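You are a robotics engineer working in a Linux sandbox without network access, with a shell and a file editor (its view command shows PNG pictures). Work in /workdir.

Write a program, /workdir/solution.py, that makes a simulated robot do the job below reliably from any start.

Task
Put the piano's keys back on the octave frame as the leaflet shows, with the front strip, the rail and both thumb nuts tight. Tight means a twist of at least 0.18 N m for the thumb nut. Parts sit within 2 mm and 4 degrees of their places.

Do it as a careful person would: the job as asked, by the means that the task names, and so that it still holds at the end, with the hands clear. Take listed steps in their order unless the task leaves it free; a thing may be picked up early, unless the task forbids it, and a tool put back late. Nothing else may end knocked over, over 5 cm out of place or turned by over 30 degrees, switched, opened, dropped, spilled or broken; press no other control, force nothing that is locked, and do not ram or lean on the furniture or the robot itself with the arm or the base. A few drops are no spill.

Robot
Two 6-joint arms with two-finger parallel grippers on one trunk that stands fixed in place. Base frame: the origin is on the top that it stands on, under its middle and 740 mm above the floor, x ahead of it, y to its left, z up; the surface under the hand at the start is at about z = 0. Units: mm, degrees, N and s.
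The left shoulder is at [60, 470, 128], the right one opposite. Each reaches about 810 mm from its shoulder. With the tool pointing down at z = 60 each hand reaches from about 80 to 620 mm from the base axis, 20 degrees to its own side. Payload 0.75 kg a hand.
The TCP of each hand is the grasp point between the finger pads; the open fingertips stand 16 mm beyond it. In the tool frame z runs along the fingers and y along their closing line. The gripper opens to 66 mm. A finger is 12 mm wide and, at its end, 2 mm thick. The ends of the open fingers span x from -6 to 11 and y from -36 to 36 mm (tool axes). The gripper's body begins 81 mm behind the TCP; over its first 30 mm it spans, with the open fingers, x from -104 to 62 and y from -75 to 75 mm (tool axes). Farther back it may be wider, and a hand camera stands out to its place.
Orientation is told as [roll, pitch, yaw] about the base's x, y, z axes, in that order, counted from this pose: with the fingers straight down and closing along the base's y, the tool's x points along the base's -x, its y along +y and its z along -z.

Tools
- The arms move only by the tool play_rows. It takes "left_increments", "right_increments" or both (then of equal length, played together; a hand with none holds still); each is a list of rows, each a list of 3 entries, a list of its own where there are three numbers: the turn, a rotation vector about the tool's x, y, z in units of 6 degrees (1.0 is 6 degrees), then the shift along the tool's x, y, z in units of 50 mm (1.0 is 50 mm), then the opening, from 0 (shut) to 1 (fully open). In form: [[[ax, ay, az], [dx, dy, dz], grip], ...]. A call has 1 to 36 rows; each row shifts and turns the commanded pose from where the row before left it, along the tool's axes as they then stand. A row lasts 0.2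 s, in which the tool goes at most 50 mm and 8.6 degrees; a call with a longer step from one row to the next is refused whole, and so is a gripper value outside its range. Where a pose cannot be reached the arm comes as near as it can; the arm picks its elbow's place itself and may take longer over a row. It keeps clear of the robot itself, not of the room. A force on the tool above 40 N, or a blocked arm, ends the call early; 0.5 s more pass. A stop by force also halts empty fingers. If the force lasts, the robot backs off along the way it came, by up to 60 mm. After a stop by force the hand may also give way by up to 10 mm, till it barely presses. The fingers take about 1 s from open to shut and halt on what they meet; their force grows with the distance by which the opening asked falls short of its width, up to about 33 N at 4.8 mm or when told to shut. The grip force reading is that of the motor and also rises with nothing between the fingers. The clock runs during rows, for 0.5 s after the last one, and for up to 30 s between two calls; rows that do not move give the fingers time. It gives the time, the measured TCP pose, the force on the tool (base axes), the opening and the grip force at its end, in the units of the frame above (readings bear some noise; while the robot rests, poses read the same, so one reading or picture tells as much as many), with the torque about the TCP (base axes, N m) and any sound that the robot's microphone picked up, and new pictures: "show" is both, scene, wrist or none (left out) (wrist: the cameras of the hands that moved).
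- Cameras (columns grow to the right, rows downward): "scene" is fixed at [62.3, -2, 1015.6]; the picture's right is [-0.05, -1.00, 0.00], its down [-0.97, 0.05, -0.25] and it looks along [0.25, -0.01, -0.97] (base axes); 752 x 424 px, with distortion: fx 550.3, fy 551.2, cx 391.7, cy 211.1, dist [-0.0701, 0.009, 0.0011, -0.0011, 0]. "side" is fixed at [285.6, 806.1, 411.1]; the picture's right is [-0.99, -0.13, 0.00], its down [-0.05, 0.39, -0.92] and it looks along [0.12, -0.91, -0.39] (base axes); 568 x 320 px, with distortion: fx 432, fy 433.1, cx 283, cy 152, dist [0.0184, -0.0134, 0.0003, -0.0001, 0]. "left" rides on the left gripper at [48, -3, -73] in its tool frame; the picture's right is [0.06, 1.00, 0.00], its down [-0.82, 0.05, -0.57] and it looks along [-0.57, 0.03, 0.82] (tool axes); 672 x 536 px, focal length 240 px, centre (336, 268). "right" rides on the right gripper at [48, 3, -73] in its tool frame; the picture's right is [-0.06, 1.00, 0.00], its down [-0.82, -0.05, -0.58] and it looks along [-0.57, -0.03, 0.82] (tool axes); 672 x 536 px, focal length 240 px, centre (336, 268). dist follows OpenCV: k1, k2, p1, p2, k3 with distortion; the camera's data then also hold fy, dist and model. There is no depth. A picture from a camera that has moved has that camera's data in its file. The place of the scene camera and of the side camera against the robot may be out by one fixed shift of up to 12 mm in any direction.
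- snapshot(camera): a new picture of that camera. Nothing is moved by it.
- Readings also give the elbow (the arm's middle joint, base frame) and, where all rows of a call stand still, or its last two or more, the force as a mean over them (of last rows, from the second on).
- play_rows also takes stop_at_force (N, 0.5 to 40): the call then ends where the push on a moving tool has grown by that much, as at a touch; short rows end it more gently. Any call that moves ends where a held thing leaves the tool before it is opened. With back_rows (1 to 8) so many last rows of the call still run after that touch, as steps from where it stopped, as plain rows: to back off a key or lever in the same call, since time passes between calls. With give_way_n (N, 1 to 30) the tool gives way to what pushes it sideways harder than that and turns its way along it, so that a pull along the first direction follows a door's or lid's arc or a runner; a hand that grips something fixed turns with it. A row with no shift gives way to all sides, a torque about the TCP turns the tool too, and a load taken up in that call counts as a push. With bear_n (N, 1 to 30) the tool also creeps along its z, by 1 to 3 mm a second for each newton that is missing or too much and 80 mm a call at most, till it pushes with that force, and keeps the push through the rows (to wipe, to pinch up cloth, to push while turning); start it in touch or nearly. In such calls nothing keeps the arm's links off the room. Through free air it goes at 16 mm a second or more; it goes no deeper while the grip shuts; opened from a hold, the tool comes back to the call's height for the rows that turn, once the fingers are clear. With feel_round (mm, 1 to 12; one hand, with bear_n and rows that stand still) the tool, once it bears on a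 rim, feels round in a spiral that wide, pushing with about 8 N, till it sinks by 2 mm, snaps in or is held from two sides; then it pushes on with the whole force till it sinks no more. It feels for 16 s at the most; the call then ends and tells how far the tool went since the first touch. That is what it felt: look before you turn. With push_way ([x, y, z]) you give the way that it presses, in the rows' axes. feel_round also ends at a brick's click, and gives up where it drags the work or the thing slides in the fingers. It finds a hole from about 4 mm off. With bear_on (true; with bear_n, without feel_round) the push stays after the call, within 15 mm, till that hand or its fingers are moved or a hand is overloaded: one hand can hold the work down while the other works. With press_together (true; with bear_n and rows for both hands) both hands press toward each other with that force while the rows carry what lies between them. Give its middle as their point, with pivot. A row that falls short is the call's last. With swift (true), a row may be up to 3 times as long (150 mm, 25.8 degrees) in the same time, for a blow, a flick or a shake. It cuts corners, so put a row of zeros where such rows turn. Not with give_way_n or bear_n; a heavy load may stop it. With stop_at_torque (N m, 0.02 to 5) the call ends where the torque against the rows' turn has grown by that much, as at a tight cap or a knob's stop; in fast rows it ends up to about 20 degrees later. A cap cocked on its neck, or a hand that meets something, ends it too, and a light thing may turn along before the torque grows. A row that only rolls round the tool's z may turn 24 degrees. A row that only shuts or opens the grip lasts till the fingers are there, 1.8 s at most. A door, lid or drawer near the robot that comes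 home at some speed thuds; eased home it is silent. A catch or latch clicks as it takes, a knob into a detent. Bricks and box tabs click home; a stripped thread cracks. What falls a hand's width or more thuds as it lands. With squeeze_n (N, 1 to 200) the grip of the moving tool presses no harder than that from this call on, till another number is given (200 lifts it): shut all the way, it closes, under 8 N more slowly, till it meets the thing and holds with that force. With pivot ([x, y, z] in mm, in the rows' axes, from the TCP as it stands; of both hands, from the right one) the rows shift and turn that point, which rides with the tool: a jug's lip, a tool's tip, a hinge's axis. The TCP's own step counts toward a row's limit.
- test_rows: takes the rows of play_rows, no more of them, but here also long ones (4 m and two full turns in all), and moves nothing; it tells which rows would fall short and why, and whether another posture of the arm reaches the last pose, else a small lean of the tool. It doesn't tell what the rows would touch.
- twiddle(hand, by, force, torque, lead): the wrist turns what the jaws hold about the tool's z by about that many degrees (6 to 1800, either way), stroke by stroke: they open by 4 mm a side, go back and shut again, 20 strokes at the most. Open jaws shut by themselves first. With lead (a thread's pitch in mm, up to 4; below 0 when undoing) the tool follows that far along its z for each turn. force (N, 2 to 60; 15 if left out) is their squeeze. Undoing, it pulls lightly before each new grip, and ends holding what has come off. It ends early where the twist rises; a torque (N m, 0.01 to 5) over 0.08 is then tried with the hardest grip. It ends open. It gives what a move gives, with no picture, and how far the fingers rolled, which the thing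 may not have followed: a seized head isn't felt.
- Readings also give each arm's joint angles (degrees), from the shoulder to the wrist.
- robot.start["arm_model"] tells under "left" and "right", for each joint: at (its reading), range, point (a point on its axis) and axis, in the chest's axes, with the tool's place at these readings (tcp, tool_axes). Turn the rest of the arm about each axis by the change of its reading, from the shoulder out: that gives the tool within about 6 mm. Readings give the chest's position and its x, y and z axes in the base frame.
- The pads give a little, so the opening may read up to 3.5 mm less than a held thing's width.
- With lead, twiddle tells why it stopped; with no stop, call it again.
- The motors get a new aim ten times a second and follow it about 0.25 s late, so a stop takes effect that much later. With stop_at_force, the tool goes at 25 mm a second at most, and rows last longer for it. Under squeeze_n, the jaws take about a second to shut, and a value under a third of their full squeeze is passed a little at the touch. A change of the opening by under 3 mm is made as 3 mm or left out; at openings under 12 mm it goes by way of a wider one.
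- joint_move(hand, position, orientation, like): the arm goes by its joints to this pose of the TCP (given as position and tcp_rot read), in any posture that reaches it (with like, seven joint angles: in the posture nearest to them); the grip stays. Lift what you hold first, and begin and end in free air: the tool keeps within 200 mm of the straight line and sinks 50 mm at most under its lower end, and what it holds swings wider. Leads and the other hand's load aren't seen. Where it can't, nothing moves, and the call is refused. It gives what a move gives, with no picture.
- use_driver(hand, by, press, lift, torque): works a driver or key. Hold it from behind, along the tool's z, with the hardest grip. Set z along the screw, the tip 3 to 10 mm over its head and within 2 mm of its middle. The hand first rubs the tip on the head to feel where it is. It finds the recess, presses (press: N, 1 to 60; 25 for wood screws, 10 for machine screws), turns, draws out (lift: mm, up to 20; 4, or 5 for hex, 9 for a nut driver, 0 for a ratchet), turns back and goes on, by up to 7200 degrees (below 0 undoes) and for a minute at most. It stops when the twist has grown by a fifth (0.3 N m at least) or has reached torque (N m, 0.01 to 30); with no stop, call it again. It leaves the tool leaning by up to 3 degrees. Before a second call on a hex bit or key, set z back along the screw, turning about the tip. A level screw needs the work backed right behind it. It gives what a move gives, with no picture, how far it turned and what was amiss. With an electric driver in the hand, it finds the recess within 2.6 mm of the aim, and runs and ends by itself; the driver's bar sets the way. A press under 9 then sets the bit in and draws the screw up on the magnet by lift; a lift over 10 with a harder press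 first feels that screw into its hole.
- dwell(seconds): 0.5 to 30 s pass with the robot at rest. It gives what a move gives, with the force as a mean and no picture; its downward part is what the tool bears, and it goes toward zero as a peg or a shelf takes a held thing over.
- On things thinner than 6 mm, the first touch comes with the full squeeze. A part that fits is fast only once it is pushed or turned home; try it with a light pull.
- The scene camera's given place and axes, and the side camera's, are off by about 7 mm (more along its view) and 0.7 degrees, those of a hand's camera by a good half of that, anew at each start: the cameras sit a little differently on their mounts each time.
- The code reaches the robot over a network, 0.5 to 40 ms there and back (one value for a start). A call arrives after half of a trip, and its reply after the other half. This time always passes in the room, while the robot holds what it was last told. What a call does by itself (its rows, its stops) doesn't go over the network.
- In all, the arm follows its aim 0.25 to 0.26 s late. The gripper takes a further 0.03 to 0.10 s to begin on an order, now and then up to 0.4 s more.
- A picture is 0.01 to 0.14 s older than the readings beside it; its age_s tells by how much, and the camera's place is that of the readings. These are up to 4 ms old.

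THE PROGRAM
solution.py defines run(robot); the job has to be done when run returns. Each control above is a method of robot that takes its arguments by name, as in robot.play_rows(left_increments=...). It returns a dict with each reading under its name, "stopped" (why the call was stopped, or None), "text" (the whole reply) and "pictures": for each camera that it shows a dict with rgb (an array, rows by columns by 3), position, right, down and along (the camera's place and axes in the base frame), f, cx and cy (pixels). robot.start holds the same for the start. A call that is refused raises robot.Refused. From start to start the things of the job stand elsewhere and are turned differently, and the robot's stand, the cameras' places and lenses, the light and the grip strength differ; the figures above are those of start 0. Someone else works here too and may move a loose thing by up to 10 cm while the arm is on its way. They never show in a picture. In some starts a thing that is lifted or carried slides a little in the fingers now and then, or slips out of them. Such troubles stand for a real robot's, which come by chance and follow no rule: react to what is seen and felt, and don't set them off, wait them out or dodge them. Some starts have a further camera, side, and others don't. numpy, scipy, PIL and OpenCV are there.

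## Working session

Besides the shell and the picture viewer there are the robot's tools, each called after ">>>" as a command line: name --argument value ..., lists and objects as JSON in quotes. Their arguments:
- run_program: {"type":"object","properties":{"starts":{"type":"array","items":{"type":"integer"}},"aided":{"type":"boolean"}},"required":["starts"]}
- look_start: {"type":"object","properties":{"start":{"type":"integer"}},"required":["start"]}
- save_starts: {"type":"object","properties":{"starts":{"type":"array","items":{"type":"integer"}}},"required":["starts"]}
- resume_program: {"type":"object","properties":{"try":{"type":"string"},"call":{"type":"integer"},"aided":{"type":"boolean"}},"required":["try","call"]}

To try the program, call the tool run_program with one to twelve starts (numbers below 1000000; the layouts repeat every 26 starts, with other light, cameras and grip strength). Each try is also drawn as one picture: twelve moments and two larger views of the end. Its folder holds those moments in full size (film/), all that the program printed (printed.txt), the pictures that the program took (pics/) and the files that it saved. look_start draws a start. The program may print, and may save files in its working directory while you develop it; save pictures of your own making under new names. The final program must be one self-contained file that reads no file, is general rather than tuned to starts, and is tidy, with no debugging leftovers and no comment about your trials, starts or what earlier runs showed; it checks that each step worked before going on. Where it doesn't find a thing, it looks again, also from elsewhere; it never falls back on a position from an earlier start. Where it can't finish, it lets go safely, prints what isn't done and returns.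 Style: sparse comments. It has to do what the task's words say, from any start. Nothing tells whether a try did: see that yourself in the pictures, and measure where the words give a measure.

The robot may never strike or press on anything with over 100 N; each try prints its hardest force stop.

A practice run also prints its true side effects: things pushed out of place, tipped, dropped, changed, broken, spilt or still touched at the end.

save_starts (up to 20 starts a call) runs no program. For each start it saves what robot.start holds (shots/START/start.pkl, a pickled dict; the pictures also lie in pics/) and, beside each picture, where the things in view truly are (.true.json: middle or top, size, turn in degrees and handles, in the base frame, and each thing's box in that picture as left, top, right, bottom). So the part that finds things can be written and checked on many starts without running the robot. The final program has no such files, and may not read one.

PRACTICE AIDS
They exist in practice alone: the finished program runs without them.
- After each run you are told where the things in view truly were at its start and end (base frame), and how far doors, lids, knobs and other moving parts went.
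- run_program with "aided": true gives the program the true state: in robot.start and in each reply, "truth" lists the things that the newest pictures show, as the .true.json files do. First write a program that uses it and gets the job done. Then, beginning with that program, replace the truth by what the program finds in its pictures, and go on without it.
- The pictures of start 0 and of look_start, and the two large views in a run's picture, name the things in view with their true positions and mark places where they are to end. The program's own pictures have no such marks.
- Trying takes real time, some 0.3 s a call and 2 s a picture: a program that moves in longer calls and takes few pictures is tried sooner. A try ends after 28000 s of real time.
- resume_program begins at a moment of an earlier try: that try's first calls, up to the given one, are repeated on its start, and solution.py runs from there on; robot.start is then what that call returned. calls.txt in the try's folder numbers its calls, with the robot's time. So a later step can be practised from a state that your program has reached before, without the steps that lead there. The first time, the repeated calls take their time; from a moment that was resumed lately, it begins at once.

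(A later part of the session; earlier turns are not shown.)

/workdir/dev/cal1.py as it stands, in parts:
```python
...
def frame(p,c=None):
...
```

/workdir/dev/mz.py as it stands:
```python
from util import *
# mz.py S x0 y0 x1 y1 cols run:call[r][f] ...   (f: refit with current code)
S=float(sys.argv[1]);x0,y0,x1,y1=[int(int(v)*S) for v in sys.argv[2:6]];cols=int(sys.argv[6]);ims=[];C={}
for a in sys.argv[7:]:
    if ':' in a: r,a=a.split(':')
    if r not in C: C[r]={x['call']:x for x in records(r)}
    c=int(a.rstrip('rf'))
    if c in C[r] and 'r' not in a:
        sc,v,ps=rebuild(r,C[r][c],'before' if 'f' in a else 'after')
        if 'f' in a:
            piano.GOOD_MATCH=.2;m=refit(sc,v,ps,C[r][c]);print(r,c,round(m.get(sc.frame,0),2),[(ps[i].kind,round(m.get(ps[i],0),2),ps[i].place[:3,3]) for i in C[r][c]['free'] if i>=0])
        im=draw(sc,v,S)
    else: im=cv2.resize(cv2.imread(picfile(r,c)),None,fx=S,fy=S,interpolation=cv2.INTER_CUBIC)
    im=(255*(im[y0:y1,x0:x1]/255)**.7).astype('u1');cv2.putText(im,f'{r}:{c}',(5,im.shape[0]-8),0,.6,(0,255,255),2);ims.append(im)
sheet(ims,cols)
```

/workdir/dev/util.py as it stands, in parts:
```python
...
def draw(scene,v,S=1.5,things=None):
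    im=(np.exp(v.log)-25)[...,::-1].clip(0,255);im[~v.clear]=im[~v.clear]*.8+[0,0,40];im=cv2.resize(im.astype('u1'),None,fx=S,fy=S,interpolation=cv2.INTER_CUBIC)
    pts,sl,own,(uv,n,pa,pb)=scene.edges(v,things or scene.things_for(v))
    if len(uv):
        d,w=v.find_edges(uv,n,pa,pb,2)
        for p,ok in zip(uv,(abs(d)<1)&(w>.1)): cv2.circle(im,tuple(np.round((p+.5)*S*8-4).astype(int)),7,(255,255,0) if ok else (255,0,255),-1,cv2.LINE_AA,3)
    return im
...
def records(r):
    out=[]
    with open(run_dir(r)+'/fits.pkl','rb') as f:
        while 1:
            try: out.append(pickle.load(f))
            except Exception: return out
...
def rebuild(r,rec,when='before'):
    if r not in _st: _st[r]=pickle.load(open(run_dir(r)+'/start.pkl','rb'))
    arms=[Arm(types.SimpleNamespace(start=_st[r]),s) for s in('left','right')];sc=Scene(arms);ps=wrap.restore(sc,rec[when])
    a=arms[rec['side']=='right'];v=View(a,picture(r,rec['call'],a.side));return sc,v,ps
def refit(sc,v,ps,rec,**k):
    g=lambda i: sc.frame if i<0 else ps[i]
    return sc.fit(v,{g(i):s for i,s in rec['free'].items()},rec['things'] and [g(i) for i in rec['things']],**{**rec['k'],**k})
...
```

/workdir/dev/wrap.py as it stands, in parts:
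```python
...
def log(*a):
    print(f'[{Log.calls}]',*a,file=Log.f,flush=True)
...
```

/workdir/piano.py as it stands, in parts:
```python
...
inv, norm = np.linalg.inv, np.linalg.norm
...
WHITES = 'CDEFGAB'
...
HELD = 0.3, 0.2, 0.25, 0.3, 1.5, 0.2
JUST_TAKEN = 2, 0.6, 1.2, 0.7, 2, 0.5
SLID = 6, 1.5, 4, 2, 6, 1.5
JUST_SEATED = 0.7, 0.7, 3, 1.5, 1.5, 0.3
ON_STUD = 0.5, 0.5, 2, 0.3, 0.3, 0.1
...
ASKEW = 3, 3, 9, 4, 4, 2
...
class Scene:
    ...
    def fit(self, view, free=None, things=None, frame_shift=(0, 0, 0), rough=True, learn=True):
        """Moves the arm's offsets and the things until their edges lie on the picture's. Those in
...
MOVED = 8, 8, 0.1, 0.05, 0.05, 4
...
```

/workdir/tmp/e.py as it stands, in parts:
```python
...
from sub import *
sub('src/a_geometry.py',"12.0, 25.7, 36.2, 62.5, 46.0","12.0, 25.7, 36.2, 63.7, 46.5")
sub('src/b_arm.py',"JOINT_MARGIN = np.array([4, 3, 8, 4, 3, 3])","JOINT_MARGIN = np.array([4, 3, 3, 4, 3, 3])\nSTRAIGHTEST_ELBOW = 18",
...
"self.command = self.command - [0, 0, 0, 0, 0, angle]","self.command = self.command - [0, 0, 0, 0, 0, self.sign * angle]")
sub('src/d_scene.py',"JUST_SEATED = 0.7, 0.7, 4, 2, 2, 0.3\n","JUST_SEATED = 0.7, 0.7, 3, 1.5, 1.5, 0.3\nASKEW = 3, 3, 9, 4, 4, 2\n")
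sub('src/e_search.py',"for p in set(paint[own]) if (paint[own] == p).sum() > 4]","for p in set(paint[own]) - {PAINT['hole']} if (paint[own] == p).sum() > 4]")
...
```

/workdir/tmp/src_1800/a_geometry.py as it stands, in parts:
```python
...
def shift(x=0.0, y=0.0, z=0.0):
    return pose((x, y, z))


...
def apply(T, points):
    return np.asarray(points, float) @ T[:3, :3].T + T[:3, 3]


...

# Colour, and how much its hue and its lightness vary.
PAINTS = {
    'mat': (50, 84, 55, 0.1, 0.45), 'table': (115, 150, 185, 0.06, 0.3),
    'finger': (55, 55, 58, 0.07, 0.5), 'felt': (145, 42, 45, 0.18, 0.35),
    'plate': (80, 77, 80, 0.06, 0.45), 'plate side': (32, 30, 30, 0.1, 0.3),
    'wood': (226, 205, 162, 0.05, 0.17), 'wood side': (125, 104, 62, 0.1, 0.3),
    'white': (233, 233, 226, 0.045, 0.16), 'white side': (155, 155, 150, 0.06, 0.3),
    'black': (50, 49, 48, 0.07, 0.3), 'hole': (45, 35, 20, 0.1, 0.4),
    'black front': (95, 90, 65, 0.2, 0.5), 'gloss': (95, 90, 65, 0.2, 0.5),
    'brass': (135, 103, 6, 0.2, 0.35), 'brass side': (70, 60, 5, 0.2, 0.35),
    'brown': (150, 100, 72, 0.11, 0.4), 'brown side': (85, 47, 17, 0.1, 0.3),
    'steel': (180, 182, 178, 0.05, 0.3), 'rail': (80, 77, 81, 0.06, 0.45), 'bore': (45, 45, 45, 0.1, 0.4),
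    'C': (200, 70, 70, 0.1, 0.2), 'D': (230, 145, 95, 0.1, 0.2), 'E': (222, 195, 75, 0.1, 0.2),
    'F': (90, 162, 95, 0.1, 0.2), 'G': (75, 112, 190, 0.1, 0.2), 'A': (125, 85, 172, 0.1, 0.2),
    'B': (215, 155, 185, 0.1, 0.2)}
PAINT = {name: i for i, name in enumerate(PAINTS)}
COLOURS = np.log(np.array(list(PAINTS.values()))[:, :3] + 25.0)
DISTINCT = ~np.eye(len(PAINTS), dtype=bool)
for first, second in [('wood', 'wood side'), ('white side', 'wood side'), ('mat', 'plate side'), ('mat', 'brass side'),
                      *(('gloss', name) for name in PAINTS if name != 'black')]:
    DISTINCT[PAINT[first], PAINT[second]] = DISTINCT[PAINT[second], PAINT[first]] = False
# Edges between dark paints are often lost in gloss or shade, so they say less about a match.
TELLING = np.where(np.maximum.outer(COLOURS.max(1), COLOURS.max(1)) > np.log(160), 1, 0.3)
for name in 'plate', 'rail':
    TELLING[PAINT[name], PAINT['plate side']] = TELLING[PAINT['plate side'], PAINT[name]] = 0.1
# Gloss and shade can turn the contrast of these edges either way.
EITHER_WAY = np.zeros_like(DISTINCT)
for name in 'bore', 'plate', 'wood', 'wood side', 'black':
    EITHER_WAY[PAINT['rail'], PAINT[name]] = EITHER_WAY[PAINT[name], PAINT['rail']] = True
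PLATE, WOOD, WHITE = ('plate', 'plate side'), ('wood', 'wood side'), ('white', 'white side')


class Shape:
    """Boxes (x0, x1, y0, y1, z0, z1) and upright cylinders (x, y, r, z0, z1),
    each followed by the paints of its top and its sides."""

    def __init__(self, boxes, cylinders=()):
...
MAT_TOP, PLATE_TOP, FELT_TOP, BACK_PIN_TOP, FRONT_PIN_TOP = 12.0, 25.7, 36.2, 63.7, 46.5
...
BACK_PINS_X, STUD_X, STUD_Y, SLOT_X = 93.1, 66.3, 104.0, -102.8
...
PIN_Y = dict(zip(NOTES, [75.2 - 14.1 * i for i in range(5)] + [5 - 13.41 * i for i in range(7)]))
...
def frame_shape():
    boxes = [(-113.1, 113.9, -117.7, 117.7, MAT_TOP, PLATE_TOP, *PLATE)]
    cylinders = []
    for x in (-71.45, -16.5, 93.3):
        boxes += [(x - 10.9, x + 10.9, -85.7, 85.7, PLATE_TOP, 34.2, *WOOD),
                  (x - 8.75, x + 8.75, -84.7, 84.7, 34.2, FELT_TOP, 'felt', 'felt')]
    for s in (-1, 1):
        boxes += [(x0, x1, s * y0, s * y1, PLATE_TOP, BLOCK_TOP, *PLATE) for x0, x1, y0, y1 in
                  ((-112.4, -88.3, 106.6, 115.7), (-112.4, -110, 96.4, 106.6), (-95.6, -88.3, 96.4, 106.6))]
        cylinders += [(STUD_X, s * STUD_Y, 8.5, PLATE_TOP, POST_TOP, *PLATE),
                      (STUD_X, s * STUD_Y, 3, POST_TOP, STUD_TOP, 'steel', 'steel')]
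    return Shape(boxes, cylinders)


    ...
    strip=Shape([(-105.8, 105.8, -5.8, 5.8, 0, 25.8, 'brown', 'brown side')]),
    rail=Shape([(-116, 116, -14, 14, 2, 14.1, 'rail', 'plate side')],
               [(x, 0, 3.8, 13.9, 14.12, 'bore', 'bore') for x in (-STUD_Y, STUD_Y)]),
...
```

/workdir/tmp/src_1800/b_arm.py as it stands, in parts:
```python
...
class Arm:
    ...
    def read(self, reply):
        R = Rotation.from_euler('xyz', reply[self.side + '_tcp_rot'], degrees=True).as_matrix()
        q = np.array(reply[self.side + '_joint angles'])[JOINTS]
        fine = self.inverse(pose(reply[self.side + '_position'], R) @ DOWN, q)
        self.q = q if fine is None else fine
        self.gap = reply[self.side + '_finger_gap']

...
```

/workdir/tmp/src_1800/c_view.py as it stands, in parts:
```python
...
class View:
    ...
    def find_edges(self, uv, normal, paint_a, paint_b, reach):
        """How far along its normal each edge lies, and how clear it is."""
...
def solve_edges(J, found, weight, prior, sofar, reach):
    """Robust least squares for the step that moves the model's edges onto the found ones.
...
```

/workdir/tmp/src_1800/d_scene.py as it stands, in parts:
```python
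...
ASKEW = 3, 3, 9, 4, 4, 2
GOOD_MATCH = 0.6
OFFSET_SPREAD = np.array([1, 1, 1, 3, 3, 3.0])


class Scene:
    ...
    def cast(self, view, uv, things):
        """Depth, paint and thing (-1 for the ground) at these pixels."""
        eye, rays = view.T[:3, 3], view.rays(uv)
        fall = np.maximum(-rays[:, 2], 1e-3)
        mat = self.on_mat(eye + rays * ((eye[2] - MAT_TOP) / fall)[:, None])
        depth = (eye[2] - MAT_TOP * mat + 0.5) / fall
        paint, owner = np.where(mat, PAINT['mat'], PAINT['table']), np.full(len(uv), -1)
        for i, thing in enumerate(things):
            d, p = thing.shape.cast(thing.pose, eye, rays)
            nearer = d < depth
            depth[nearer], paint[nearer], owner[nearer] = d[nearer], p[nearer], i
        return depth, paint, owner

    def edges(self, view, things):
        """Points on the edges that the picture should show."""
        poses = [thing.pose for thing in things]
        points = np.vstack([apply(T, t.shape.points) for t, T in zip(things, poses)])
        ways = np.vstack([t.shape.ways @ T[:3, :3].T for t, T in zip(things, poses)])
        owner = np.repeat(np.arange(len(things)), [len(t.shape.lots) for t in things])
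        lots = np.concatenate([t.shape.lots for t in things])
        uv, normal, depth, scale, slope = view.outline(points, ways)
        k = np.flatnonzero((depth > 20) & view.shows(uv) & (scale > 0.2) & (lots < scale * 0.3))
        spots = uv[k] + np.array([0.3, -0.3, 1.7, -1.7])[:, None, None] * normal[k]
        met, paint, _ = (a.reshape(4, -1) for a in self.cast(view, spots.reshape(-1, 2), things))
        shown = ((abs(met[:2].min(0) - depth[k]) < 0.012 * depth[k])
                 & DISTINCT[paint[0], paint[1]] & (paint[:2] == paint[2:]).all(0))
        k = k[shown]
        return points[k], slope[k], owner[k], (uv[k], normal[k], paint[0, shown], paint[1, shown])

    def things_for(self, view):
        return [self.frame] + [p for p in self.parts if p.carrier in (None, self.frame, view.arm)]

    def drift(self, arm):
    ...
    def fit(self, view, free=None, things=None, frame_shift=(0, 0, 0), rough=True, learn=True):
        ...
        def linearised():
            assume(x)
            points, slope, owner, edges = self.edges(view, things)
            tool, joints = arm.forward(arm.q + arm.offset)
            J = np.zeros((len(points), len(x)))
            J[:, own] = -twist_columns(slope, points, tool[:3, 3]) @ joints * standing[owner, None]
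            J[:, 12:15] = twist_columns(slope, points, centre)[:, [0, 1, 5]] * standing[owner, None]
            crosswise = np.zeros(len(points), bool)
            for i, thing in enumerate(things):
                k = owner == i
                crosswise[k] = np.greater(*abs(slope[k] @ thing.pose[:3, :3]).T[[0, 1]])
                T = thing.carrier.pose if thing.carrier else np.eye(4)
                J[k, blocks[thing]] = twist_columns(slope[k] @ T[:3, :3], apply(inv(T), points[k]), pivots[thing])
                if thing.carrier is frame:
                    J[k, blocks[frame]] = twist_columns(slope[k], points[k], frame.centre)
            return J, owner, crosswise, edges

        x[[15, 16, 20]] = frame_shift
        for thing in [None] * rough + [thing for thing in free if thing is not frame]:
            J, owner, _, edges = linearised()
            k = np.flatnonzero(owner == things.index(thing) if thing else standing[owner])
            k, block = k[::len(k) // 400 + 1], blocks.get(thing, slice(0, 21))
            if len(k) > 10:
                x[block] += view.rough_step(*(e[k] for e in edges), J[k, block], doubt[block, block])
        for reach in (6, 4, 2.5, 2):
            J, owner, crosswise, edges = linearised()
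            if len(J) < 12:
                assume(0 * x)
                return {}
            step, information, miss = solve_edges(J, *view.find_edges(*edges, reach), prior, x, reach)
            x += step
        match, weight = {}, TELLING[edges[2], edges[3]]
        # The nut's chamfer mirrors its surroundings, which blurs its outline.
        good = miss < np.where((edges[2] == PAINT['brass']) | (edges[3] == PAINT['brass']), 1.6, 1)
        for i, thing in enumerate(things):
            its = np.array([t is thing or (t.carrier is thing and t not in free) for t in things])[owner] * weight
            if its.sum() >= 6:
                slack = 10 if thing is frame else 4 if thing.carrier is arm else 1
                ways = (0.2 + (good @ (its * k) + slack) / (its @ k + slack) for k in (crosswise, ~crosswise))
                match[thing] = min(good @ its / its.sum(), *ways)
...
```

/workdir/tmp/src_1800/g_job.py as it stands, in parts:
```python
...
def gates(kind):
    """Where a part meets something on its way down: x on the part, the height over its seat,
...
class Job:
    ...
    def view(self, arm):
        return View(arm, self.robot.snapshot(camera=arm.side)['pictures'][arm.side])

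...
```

```bash
cd /workdir && cat > dev/stat.py <<'E'
from util import *
import collections
G=collections.defaultdict(list)
N={tuple(v):k for k,v in vars(piano).items() if k in 'LYING MOVED HELD JUST_TAKEN SLID JUST_SEATED ASKEW ON_STUD'.split()}
for d in sorted(sum((glob.glob(f'/workdir/runs/{a}_*') for a in sys.argv[1:]),[])):
    r=os.path.basename(d).replace('start','')
    for x in records(r):
        for i,s in x['free'].items():
            if i<0: continue
            k=x['before']['parts'][i][0];k='white' if k in WHITES else k;n=N.get(tuple(s),'?')
            G[k,n,'part'].append((x['match'].get(i,0),f"{r}:{x['call']}"))
            if n not in('LYING','MOVED'): G[k,n,'frame'].append((x['match'].get(-1,0),f"{r}:{x['call']}"))
for k,v in sorted(G.items()):
    m=np.array([a for a,_ in v]);print(*k,len(m),(100*np.percentile(m,[2,10,50])).round().astype(int),*[f'{b[2:]}={a:.2f}' for a,b in sorted(v)[:4] if a<.68])
E
python dev/stat.py 027 | sed 's/  */ /g'
```

```text
black HELD frame 351 [54 79 87] 7_226:614=0.49 7_226:586=0.50 7_226:416=0.51 7_226:506=0.51
black HELD part 351 [77 85 95]
black JUST_SEATED frame 30 [81 85 90]
black JUST_SEATED part 30 [71 75 82]
black JUST_TAKEN frame 50 [81 86 91]
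black JUST_TAKEN part 50 [80 86 91]
black LYING part 99 [83 88 95]
black MOVED part 49 [84 89 95]
black SLID frame 10 [47 48 49] 7_226:530=0.47 7_226:450=0.48 7_226:586=0.48 7_226:506=0.48
black SLID part 10 [80 81 84]
nut HELD frame 62 [60 62 67] 7_207:679=0.59 7_202:511=0.60 7_202:521=0.60 7_215:658=0.60
nut HELD part 62 [87 89 92]
nut JUST_SEATED frame 10 [67 69 81] 7_215:716=0.66
nut JUST_SEATED part 10 [89 89 93]
nut JUST_TAKEN frame 15 [61 63 66] 7_219:663=0.60 7_202:596=0.63 7_215:646=0.64 7_202:509=0.65
nut JUST_TAKEN part 15 [89 91 93]
nut LYING part 30 [84 87 93]
nut MOVED part 15 [74 78 96]
nut ON_STUD frame 132 [58 61 72] 7_202:624=0.54 7_202:644=0.55 7_215:695=0.57 7_215:681=0.58
nut ON_STUD part 132 [85 88 91]
nut SLID frame 1 [61 61 61] 7_207:679=0.61
nut SLID part 1 [96 96 96]
rail ASKEW frame 4 [68 69 79]
rail ASKEW part 4 [56 57 67] 7_204:492=0.56 7_202:497=0.59
rail HELD frame 33 [61 66 79] 7_202:491=0.59 7_202:487=0.63 7_202:489=0.63 7_202:485=0.66
rail HELD part 33 [71 74 81]
rail JUST_SEATED frame 5 [69 73 82]
rail JUST_SEATED part 5 [58 58 66] 7_204:490=0.58 7_202:495=0.58 7_219:652=0.66
rail JUST_TAKEN frame 5 [72 77 88]
rail JUST_TAKEN part 5 [76 79 87]
rail LYING part 21 [78 84 87]
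rail MOVED part 19 [ 0 0 39] 7_202:457=0.00 7_202:457=0.00 7_207:540=0.00 7_207:540=0.00
rail SLID frame 1 [62 62 62] 7_202:491=0.62
rail SLID part 1 [70 70 70]
strip HELD frame 91 [83 85 89]
strip HELD part 91 [54 60 80] 7_219:468=0.48 7_219:544=0.53 7_219:502=0.54 7_219:604=0.54
strip JUST_SEATED frame 5 [86 87 89]
strip JUST_SEATED part 5 [ 97 98 100]
strip JUST_TAKEN frame 10 [76 85 88]
strip JUST_TAKEN part 10 [74 82 88]
strip LYING part 26 [36 40 93] 7_207:480=0.31 7_207:466=0.40 7_207:466=0.40 7_207:480=0.40
strip MOVED part 11 [81 81 91]
strip SLID frame 28 [87 88 89]
strip SLID part 28 [49 59 66] 7_219:468=0.44 7_219:574=0.52 7_219:544=0.56 7_219:520=0.60
white HELD frame 444 [89 93 96]
white HELD part 444 [78 95 99]
white JUST_SEATED frame 52 [93 95 97]
white JUST_SEATED part 52 [ 97 98 100]
white JUST_TAKEN frame 66 [80 93 97]
white JUST_TAKEN part 66 [90 94 98]
white LYING part 139 [ 18 99 100] 7_207:207=0.00 7_207:207=0.00 7_215:47=0.17 7_215:47=0.18
white MOVED part 70 [ 54 100 100] 7_202:123=0.27 7_202:123=0.28
```

```bash
cd /workdir && python dev/mz.py 1.4 100 0 572 400 3 027_202:511 624 495f 027_204:490f 027_207:466f 027_215:47f 2>&1 | sed 's/np.float64//g'
```

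```text
027_202 495 0.68 [('rail', (0.58), array([66.89,  0.55, 54.29]))]
027_204 490 0.82 [('rail', (0.58), array([66.10, -0.06, 55.41]))]
027_207 466 0.62 [('strip', (0.4), array([467.69, 265.68,  11.98]))]
027_215 47 0.82 [('D', (0.18), array([ 379.36, -141.64,   11.97]))]
```

View /workdir/tmp/a.jpg

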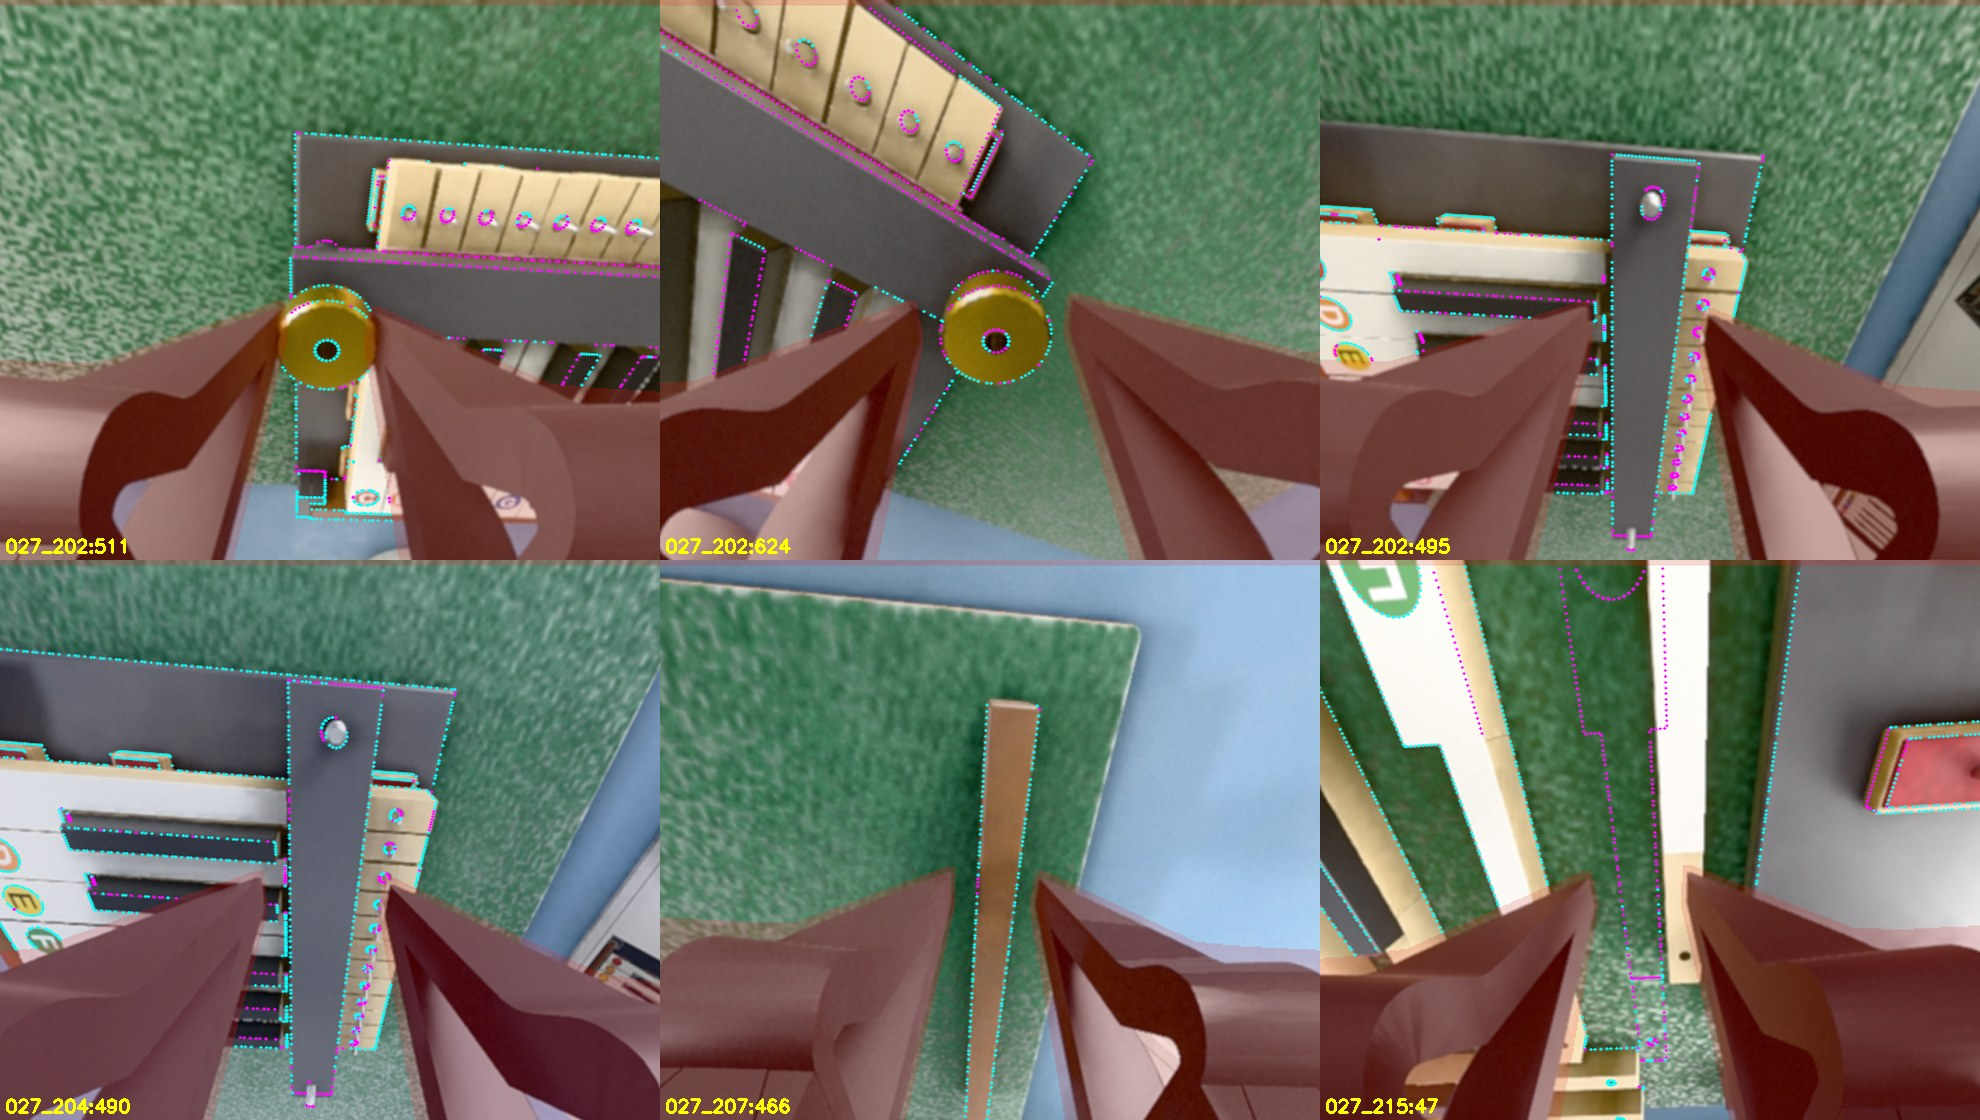

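```bash
cd /workdir && python dev/mz.py 4.5 290 90 436 230 3 027_202:511r 511 027_215:658r 658 027_207:679r 679 2>&1 | sed 's/np.float64//g'
```

```text
(no output)
```

View /workdir/tmp/a.jpg

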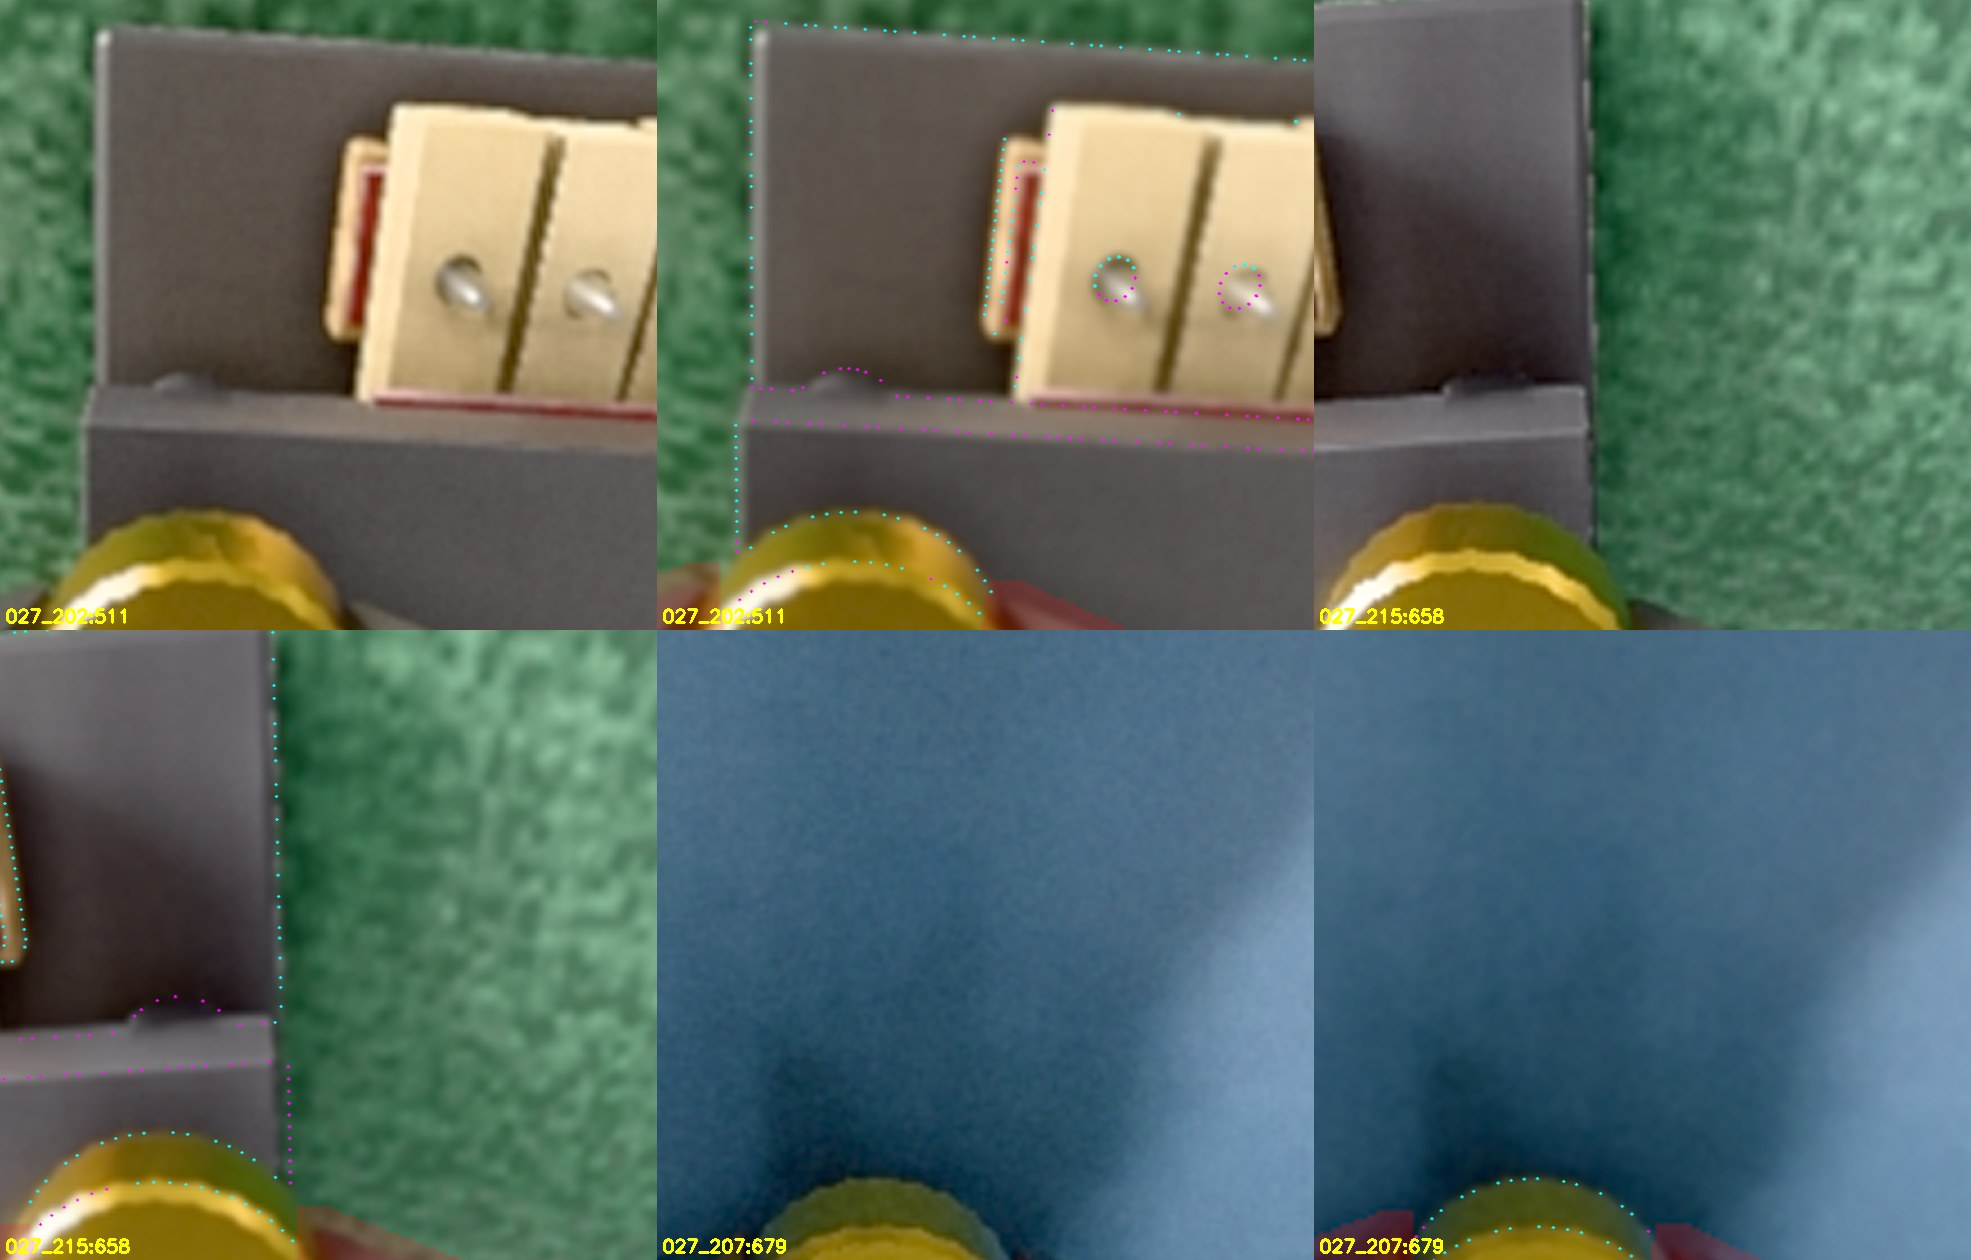

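```bash
cd /workdir && cat > dev/bench.py <<'E'
"""bench.py tag [kinds]: refits a fixed sample of recorded fits, plus displaced (wrong) hypotheses"""
from util import *
import collections,multiprocessing as mp
N={(3,3,.1,.05,.05,2):'LYING',(8,8,.1,.05,.05,4):'MOVED',(.3,.2,.25,.3,1.5,.2):'HELD',(2,.6,1.2,.7,2,.5):'TAKEN',(.7,.7,3,1.5,1.5,.3):'SEATED',(.5,.5,2,.3,.3,.1):'STUD'}
RUNS='025_106 025_109 025_116 025_121 027_202 027_204 027_207 027_215 027_219 027_222 027_226'.split()
BAD={'027_202:457','027_204:469','027_215:510','027_207:540','027_207:544','027_207:548','027_207:207','027_215:47','027_202:123','027_219:83'}
kinds=sys.argv[2].split(',') if len(sys.argv)>2 else None
def work(r):
    out=[];cnt=collections.Counter();seen=set()
    for x in records(r):
        for i,s in x['free'].items():
            if i<0 or tuple(s) not in N or x['call'] in seen or f"{r}:{x['call']}" in BAD: continue
            seen.add(x['call']);k=x['before']['parts'][i][0];k='white' if k in WHITES else k;n=N[tuple(s)];cnt[k,n]+=1
            if kinds and k not in kinds or r[:3]=='025' and k in('rail','nut'): continue
            every={'white':6,'black':4}.get(k,1)*{'HELD':4,'STUD':8,'LYING':2}.get(n,1)//(2 if (k,n) in(('strip','HELD'),('rail','HELD')) else 1)
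            low=0<min(x['match'].get(i,0),x['match'].get(-1,0) if n not in('LYING','MOVED') else 1)<.56
            if cnt[k,n]%every and not low: continue
            sc,v,ps=rebuild(r,x,'after');p=ps[i];rel0=inv(sc.frame.pose)@p.pose if p.carrier else inv(v.arm.pose)@p.pose
            sc,v,ps=rebuild(r,x);p=ps[i];sc.good=.3;t=time.time();m=refit(sc,v,ps,x);t=time.time()-t
            rel=inv(sc.frame.pose)@p.pose if p.carrier else inv(v.arm.pose)@p.pose
            marks=gates(p.kind)[[0,-1],:1]*[1,0,0];d=abs(apply(inv(rel0)@rel,marks)-marks).max(0)
            neg=[]
            if cnt[k,n]%(2*every)==0:
                for dx,dy in(9,0),(0,4):
                    sc,v,ps=rebuild(r,x,'after');q=ps[i];q.place=q.place@shift(dx,dy);neg.append(sc.fit(v,{q:(.3,.2,.2,.2,.2,.1)},rough=False).get(q,0))
            out.append((k,n,f"{r}:{x['call']}",m.get(p,0),m.get(sc.frame,0),d,neg,t))
    return out
if __name__=='__main__':
    piano.GOOD_MATCH=.3
    with mp.Pool(2) as P: res=sum(P.map(work,RUNS,1),[])
    pickle.dump(res,open(f'/workdir/tmp/bench_{sys.argv[1]}.pkl','wb'));G=collections.defaultdict(list)
    for x in res: G[x[:2]].append(x)
    pc=lambda a,q: ' '.join(f'{v*100:.0f}' for v in np.percentile(a,q)) if len(a) else '-'
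    for k,v in sorted(G.items()):
        lo=min(v,key=lambda x:x[3]);s=f'{k[0]:5s} {k[1]:6s} {len(v):3d} part {pc([x[3] for x in v],[0,15,50])} ({lo[2][2:]})'
        if k[1] not in('LYING','MOVED'): lo=min(v,key=lambda x:x[4]);s+=f' frame {pc([x[4] for x in v],[0,15,50])} ({lo[2][2:]})'
        print(s,'| neg',pc([x[6][0] for x in v if x[6]],[50,100]),'/',pc([x[6][1] for x in v if x[6]],[50,100]),'| d',' '.join(f'{a:.1f}' for a in np.percentile([x[5] for x in v],90,axis=0)))
    print('time',np.mean([x[7] for x in res]).round(2))
E
export OMP_NUM_THREADS=1 OPENBLAS_NUM_THREADS=1; time python dev/bench.py base
```

```text
black HELD    37 part 53 83 94 (5_106:357) frame 0 0 54 (5_106:361) | neg 28 40 / 22 32 | d 0.1 0.1 0.0
black LYING   14 part 84 91 96 (5_109:347) | neg 0 38 / 97 98 | d 0.0 0.0 0.0
black MOVED   13 part 83 87 93 (7_215:355) | neg 0 0 / 90 97 | d 0.0 0.0 0.0
black SEATED   9 part 69 74 82 (7_202:399) frame 85 86 89 (7_204:404) | neg - / - | d 0.0 0.0 0.0
black TAKEN   13 part 80 88 91 (7_204:329) frame 0 70 91 (5_116:438) | neg 31 34 / 19 25 | d 0.0 0.0 0.0
nut   HELD    14 part 86 89 92 (7_219:671) frame 0 0 62 (7_202:525) | neg 4 6 / 27 32 | d 0.0 0.0 0.0
nut   LYING   15 part 85 88 91 (7_207:689) | neg 0 0 / 92 94 | d 0.0 0.0 0.0
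nut   MOVED   15 part 74 81 96 (7_219:744) | neg 0 0 / 97 100 | d 0.0 0.0 0.0
nut   SEATED  10 part 89 90 93 (7_202:587) frame 0 0 42 (7_202:684) | neg 6 13 / 31 35 | d 0.0 0.0 0.0
nut   STUD    16 part 84 89 91 (7_219:698) frame 0 0 61 (7_202:626) | neg 7 9 / 20 25 | d 0.0 0.0 0.0
nut   TAKEN   15 part 89 91 93 (7_219:663) frame 0 0 65 (7_202:596) | neg 3 6 / 23 29 | d 0.0 0.0 0.0
rail  HELD    16 part 74 75 80 (7_215:527) frame 0 0 71 (7_202:487) | neg 46 74 / 22 29 | d 0.0 0.0 0.0
rail  LYING   10 part 76 83 88 (7_219:625) | neg 49 50 / 84 86 | d 0.0 0.0 0.0
rail  MOVED    7 part 80 92 95 (7_219:621) | neg 35 35 / 20 20 | d 0.0 0.0 0.0
rail  SEATED   5 part 58 58 66 (7_204:490) frame 68 76 82 (7_202:495) | neg - / - | d 0.4 0.8 2.1
rail  TAKEN    5 part 75 81 87 (7_219:628) frame 71 79 88 (7_202:479) | neg - / - | d 0.0 0.0 0.0
strip HELD    58 part 48 64 84 (7_219:468) frame 0 0 84 (5_106:418) | neg 36 40 / 9 20 | d 0.0 0.0 0.0
strip LYING   17 part 40 72 84 (7_207:466) | neg 25 40 / 81 94 | d 0.0 0.0 0.0
strip MOVED   17 part 81 81 87 (5_109:441) | neg 29 32 / 79 87 | d 0.0 0.0 0.0
strip SEATED   9 part 97 99 99 (7_219:618) frame 86 89 89 (7_219:618) | neg - / - | d 0.0 0.0 0.0
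strip TAKEN   14 part 72 83 93 (7_207:491) frame 0 0 88 (7_207:505) | neg 36 36 / 10 17 | d 0.0 0.0 0.0
white HELD    22 part 78 97 99 (7_204:100) frame 0 0 41 (5_106:229) | neg 32 37 / 15 18 | d 0.0 0.0 0.0
white LYING   11 part 96 99 100 (5_109:192) | neg - / - | d 0.0 0.0 0.0
white MOVED   13 part 27 86 100 (5_109:17) | neg - / - | d 0.0 0.0 0.0
white SEATED  11 part 99 99 100 (7_202:209) frame 92 94 96 (5_106:192) | neg - / - | d 0.0 0.0 0.0
white TAKEN   11 part 96 98 98 (5_109:195) frame 84 86 96 (5_121:186) | neg - / - | d 0.0 0.0 0.0
time 0.57
real	3m25.515s
user	5m43.500s
sys	0m14.675s
```

```bash
cd /workdir && python - <<'E'
p='dev/bench.py';s=open(p).read()
s=s.replace("            neg=[]\n","            neg=[];mf=m.get(sc.frame,0)\n").replace("m.get(p,0),m.get(sc.frame,0),d","m.get(p,0),mf,d")
open(p,'w').write(s)
E
export OMP_NUM_THREADS=1 OPENBLAS_NUM_THREADS=1; python dev/bench.py base | grep frame | sed 's/part.*frame/frame/; s/|.*//'
python - <<'E'
p='src/a_geometry.py';s=open(p).read()
old=s[s.index("# Colour, and how much"):s.index("PLATE, WOOD, WHITE =")]
new='''# Colour, and how much its hue and its lightness vary.
PAINTS = {
    'mat': (49, 86, 56, 0.11, 0.45), 'table': (112, 142, 172, 0.1, 0.3), 'finger': (55, 55, 58, 0.07, 0.5),
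    'plate': (70, 67, 70, 0.08, 0.45), 'plate side': (28, 27, 26, 0.1, 0.3), 'felt': (140, 36, 38, 0.2, 0.45),
    'wood': (236, 210, 163, 0.06, 0.2), 'wood side': (120, 98, 55, 0.1, 0.3),
    'white': (240, 238, 228, 0.05, 0.16), 'white side': (150, 148, 142, 0.06, 0.3),
    'black': (52, 52, 57, 0.1, 0.42), 'black front': (95, 90, 65, 0.2, 0.5), 'gloss': (95, 90, 65, 0.2, 0.5),
    'brass': (140, 104, 8, 0.25, 0.35), 'brass side': (65, 60, 5, 0.2, 0.35),
    'brown': (150, 100, 72, 0.13, 0.4), 'brown side': (80, 42, 12, 0.1, 0.3),
    'rail': (74, 73, 77, 0.08, 0.4), 'rail side': (40, 38, 38, 0.1, 0.5), 'bore': (20, 20, 20, 0.1, 0.4),
    'steel': (180, 182, 178, 0.05, 0.3), 'pin': (150, 145, 135, 0.1, 0.5), 'hole': (45, 35, 20, 0.1, 0.4),
    'C': (200, 70, 70, 0.1, 0.2), 'D': (230, 145, 95, 0.1, 0.2), 'E': (222, 195, 75, 0.1, 0.2),
    'F': (90, 162, 95, 0.1, 0.2), 'G': (75, 112, 190, 0.1, 0.2), 'A': (125, 85, 172, 0.1, 0.2),
    'B': (215, 155, 185, 0.1, 0.2)}
PAINT = {name: i for i, name in enumerate(PAINTS)}
COLOURS = np.log(np.array(list(PAINTS.values()))[:, :3] + 25.0)


def pairs(*groups):
    """A table of two paints that marks each group's first paint together with its others."""
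    table = np.zeros((len(PAINTS), len(PAINTS)), bool)
    for first, *others in groups:
        table[PAINT[first], [PAINT[name] for name in others]] = True
    return table | table.T


DISTINCT = ~np.eye(len(PAINTS), dtype=bool) & ~pairs(
    ('wood side', 'wood', 'white side'), ('mat', 'plate side', 'rail side', 'brass side'),
    ('pin', *PAINTS), ('gloss', *set(PAINTS) - {'black'}))
# Gloss and shade can turn the contrast of these edges either way.
EITHER_WAY = pairs(('rail', 'rail side', 'bore', 'plate', 'wood', 'wood side', 'black'), ('rail side', 'plate'),
                   ('black', 'gloss', 'black front'))
# Edges between dark paints are often lost, so they say less about a match.
TELLING = np.where(np.maximum.outer(COLOURS.max(1), COLOURS.max(1)) > np.log(160), 1, 0.3)
TELLING[pairs(('plate', 'plate side', 'rail side'), ('rail', 'plate side', 'rail side'))] = 0.1
'''
s=s.replace(old,new)
s=s.replace("""    cylinders = []
    for x in (-71.45""","""    cylinders = [(BACK_PINS_X, y, 2.4, FELT_TOP, BACK_PIN_TOP - 2, 'pin', 'pin') for y in PIN_Y.values()]
    for x in (-71.45""")
s=s.replace("""    rail=Shape([(-116, 116, -14, 14, 2, 14.1, 'rail', 'plate side')],""","""    rail=Shape([(-116, 116, -14, 14, 2, 14.1, 'rail', 'rail side'), (-85, 85, -13, 13, 0, 2, 'felt', 'felt')],""")
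open(p,'w').write(s)
p='src/d_scene.py';s=open(p).read()
old=s[s.index("        shown = ((abs(met"):s.index("    def things_for")]
new='''        shown = ((abs(met[:2].min(0) - depth[k]) < 0.012 * depth[k])
                 & (paint[0] != paint[1]) & DISTINCT[paint[2], paint[3]])
        k, paint = k[shown], paint[:, shown]
        # An edge is blurred by a thin face beside it, and by what the nut's chamfer mirrors.
        sharpness = np.select([(paint[:2] != paint[2:]).any(0), (paint == PAINT['brass']).any(0)], [THIN, 0.62], 1)
        return points[k], slope[k], owner[k], sharpness, (uv[k], normal[k], paint[2], paint[3])

'''
s=s.replace(old,new)
s=s.replace("GOOD_MATCH = 0.6\n","GOOD_MATCH = 0.6\nTHIN = 0.4\n")
s=s.replace('"""Points on the edges that the picture should show."""','"""Points on the edges that the picture should show, and how sharply."""')
s=s.replace("points, slope, owner, edges = self.edges(view, things)","points, slope, owner, sharpness, edges = self.edges(view, things)")
s=s.replace("return J, owner, crosswise, edges","return J, owner, crosswise, sharpness, edges")
s=s.replace("J, owner, _, edges = linearised()","J, owner, *_, edges = linearised()")
s=s.replace("J, owner, crosswise, edges = linearised()","J, owner, crosswise, sharpness, edges = linearised()")
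s=s.replace("""            step, information, miss = solve_edges(J, *view.find_edges(*edges, reach), prior, x, reach)
""","""            found, clarity = view.find_edges(*edges, reach)
            step, information, miss = solve_edges(J * sharpness[:, None], found * sharpness, clarity, prior, x, reach)
""")
old=s[s.index("        match, weight = {}, TELLING"):s.index("        for i, thing in enumerate(things):\n            its")]
new='''        match, good, weight = {}, miss < np.where(sharpness == THIN, 0.7, 1), TELLING[edges[2], edges[3]] * np.where(sharpness == THIN, 0.4, 1)
'''
s=s.replace(old,new)
open(p,'w').write(s)
p='dev/util.py';s=open(p).read()
s=s.replace("pts,sl,own,(uv,n,pa,pb)=","pts,sl,own,sh,(uv,n,pa,pb)=").replace("zip(uv,(abs(d)<1)&(w>.1))","zip(uv,(abs(d)*sh**.7<1)&(w>.1))")
open(p,'w').write(s)
E
./build.sh; time python dev/bench.py b1
```

```text
black HELD    37 frame 49 53 84 (7_226:614) 
black SEATED   9 frame 85 86 89 (7_204:404) 
black TAKEN   13 frame 88 89 91 (5_109:350) 
nut   HELD    14 frame 62 62 70 (7_204:607) 
nut   SEATED  10 frame 66 70 81 (7_215:716) 
nut   STUD    16 frame 54 60 72 (7_202:624) 
nut   TAKEN   15 frame 60 64 66 (7_219:663) 
rail  HELD    16 frame 59 69 79 (7_202:491) 
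rail  SEATED   5 frame 68 76 82 (7_202:495) 
rail  TAKEN    5 frame 71 79 88 (7_202:479) 
strip HELD    58 frame 76 86 89 (5_106:414) 
strip SEATED   9 frame 86 89 89 (7_219:618) 
strip TAKEN   14 frame 74 87 88 (7_207:505) 
white HELD    22 frame 83 89 95 (5_106:114) 
white SEATED  11 frame 92 94 96 (5_106:192) 
white TAKEN   11 frame 84 86 96 (5_121:186) 
black HELD    37 part 59 83 94 (5_106:361) frame 76 85 88 (7_226:614) | neg 29 40 / 28 41 | d 0.5 0.2 0.3
black LYING   14 part 83 92 96 (7_215:359) | neg 0 39 / 77 78 | d 0.0 1.3 0.2
black MOVED   13 part 60 87 95 (7_202:345) | neg 0 0 / 81 81 | d 0.3 2.1 0.3
black SEATED   9 part 75 78 87 (7_202:399) frame 92 92 93 (7_215:441) | neg - / - | d 1.2 0.6 2.9
black TAKEN   13 part 87 88 94 (7_207:320) frame 92 93 94 (7_226:602) | neg 28 28 / 23 25 | d 0.3 0.4 0.4
nut   HELD    14 part 84 87 90 (7_219:671) frame 70 72 85 (7_215:648) | neg 2 5 / 28 30 | d 0.1 0.1 0.3
nut   LYING   15 part 88 91 94 (7_207:596) | neg 0 0 / 89 96 | d 0.1 0.0 0.2
nut   MOVED   15 part 83 85 97 (7_202:604) | neg 0 0 / 96 97 | d 0.1 0.0 0.3
nut   SEATED  10 part 91 91 94 (7_207:668) frame 72 78 90 (7_202:684) | neg 4 10 / 26 36 | d 0.2 0.1 0.2
nut   STUD    16 part 84 87 90 (7_215:613) frame 66 71 83 (7_215:685) | neg 4 8 / 21 28 | d 0.2 0.1 0.4
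nut   TAKEN   15 part 88 90 93 (7_219:752) frame 70 71 76 (7_215:646) | neg 2 10 / 26 32 | d 0.6 0.3 0.8
rail  HELD    16 part 71 78 82 (7_202:491) frame 82 89 93 (7_202:491) | neg 46 74 / 20 28 | d 0.4 0.2 0.2
rail  LYING   10 part 75 82 89 (7_219:625) | neg 48 50 / 83 87 | d 0.1 0.1 0.1
rail  MOVED    7 part 68 83 96 (7_207:529) | neg 37 37 / 19 19 | d 0.8 0.1 0.6
rail  SEATED   5 part 77 79 80 (7_204:490) frame 85 86 89 (7_202:495) | neg - / - | d 1.1 0.7 2.2
rail  TAKEN    5 part 75 81 87 (7_219:628) frame 86 89 92 (7_202:479) | neg - / - | d 0.4 0.2 0.3
strip HELD    58 part 57 70 83 (7_219:468) frame 83 90 91 (5_106:414) | neg 37 40 / 9 15 | d 0.1 0.1 0.3
strip LYING   17 part 54 72 81 (7_207:466) | neg 28 47 / 76 80 | d 0.3 0.1 0.3
strip MOVED   17 part 79 81 87 (7_219:529) | neg 28 31 / 84 87 | d 0.3 0.1 4.0
strip SEATED   9 part 98 100 100 (7_219:618) frame 91 92 94 (7_219:618) | neg - / - | d 0.3 0.1 0.6
strip TAKEN   14 part 74 86 93 (7_207:491) frame 87 91 93 (7_207:505) | neg 36 36 / 10 12 | d 0.3 0.3 0.8
white HELD    22 part 78 98 100 (7_204:100) frame 83 89 96 (5_116:214) | neg 35 38 / 15 17 | d 0.0 0.0 0.1
white LYING   11 part 96 99 100 (5_109:192) | neg - / - | d 0.0 0.0 0.0
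white MOVED   13 part 21 86 100 (5_109:17) | neg - / - | d 0.1 0.1 0.1
white SEATED  11 part 100 100 100 (5_109:219) frame 93 95 96 (7_215:227) | neg - / - | d 0.0 0.2 0.2
white TAKEN   11 part 97 98 99 (5_109:195) frame 79 88 97 (5_106:161) | neg - / - | d 0.1 0.3 0.4
time 0.66
real	3m56.331s
user	6m23.643s
sys	0m26.002s
```

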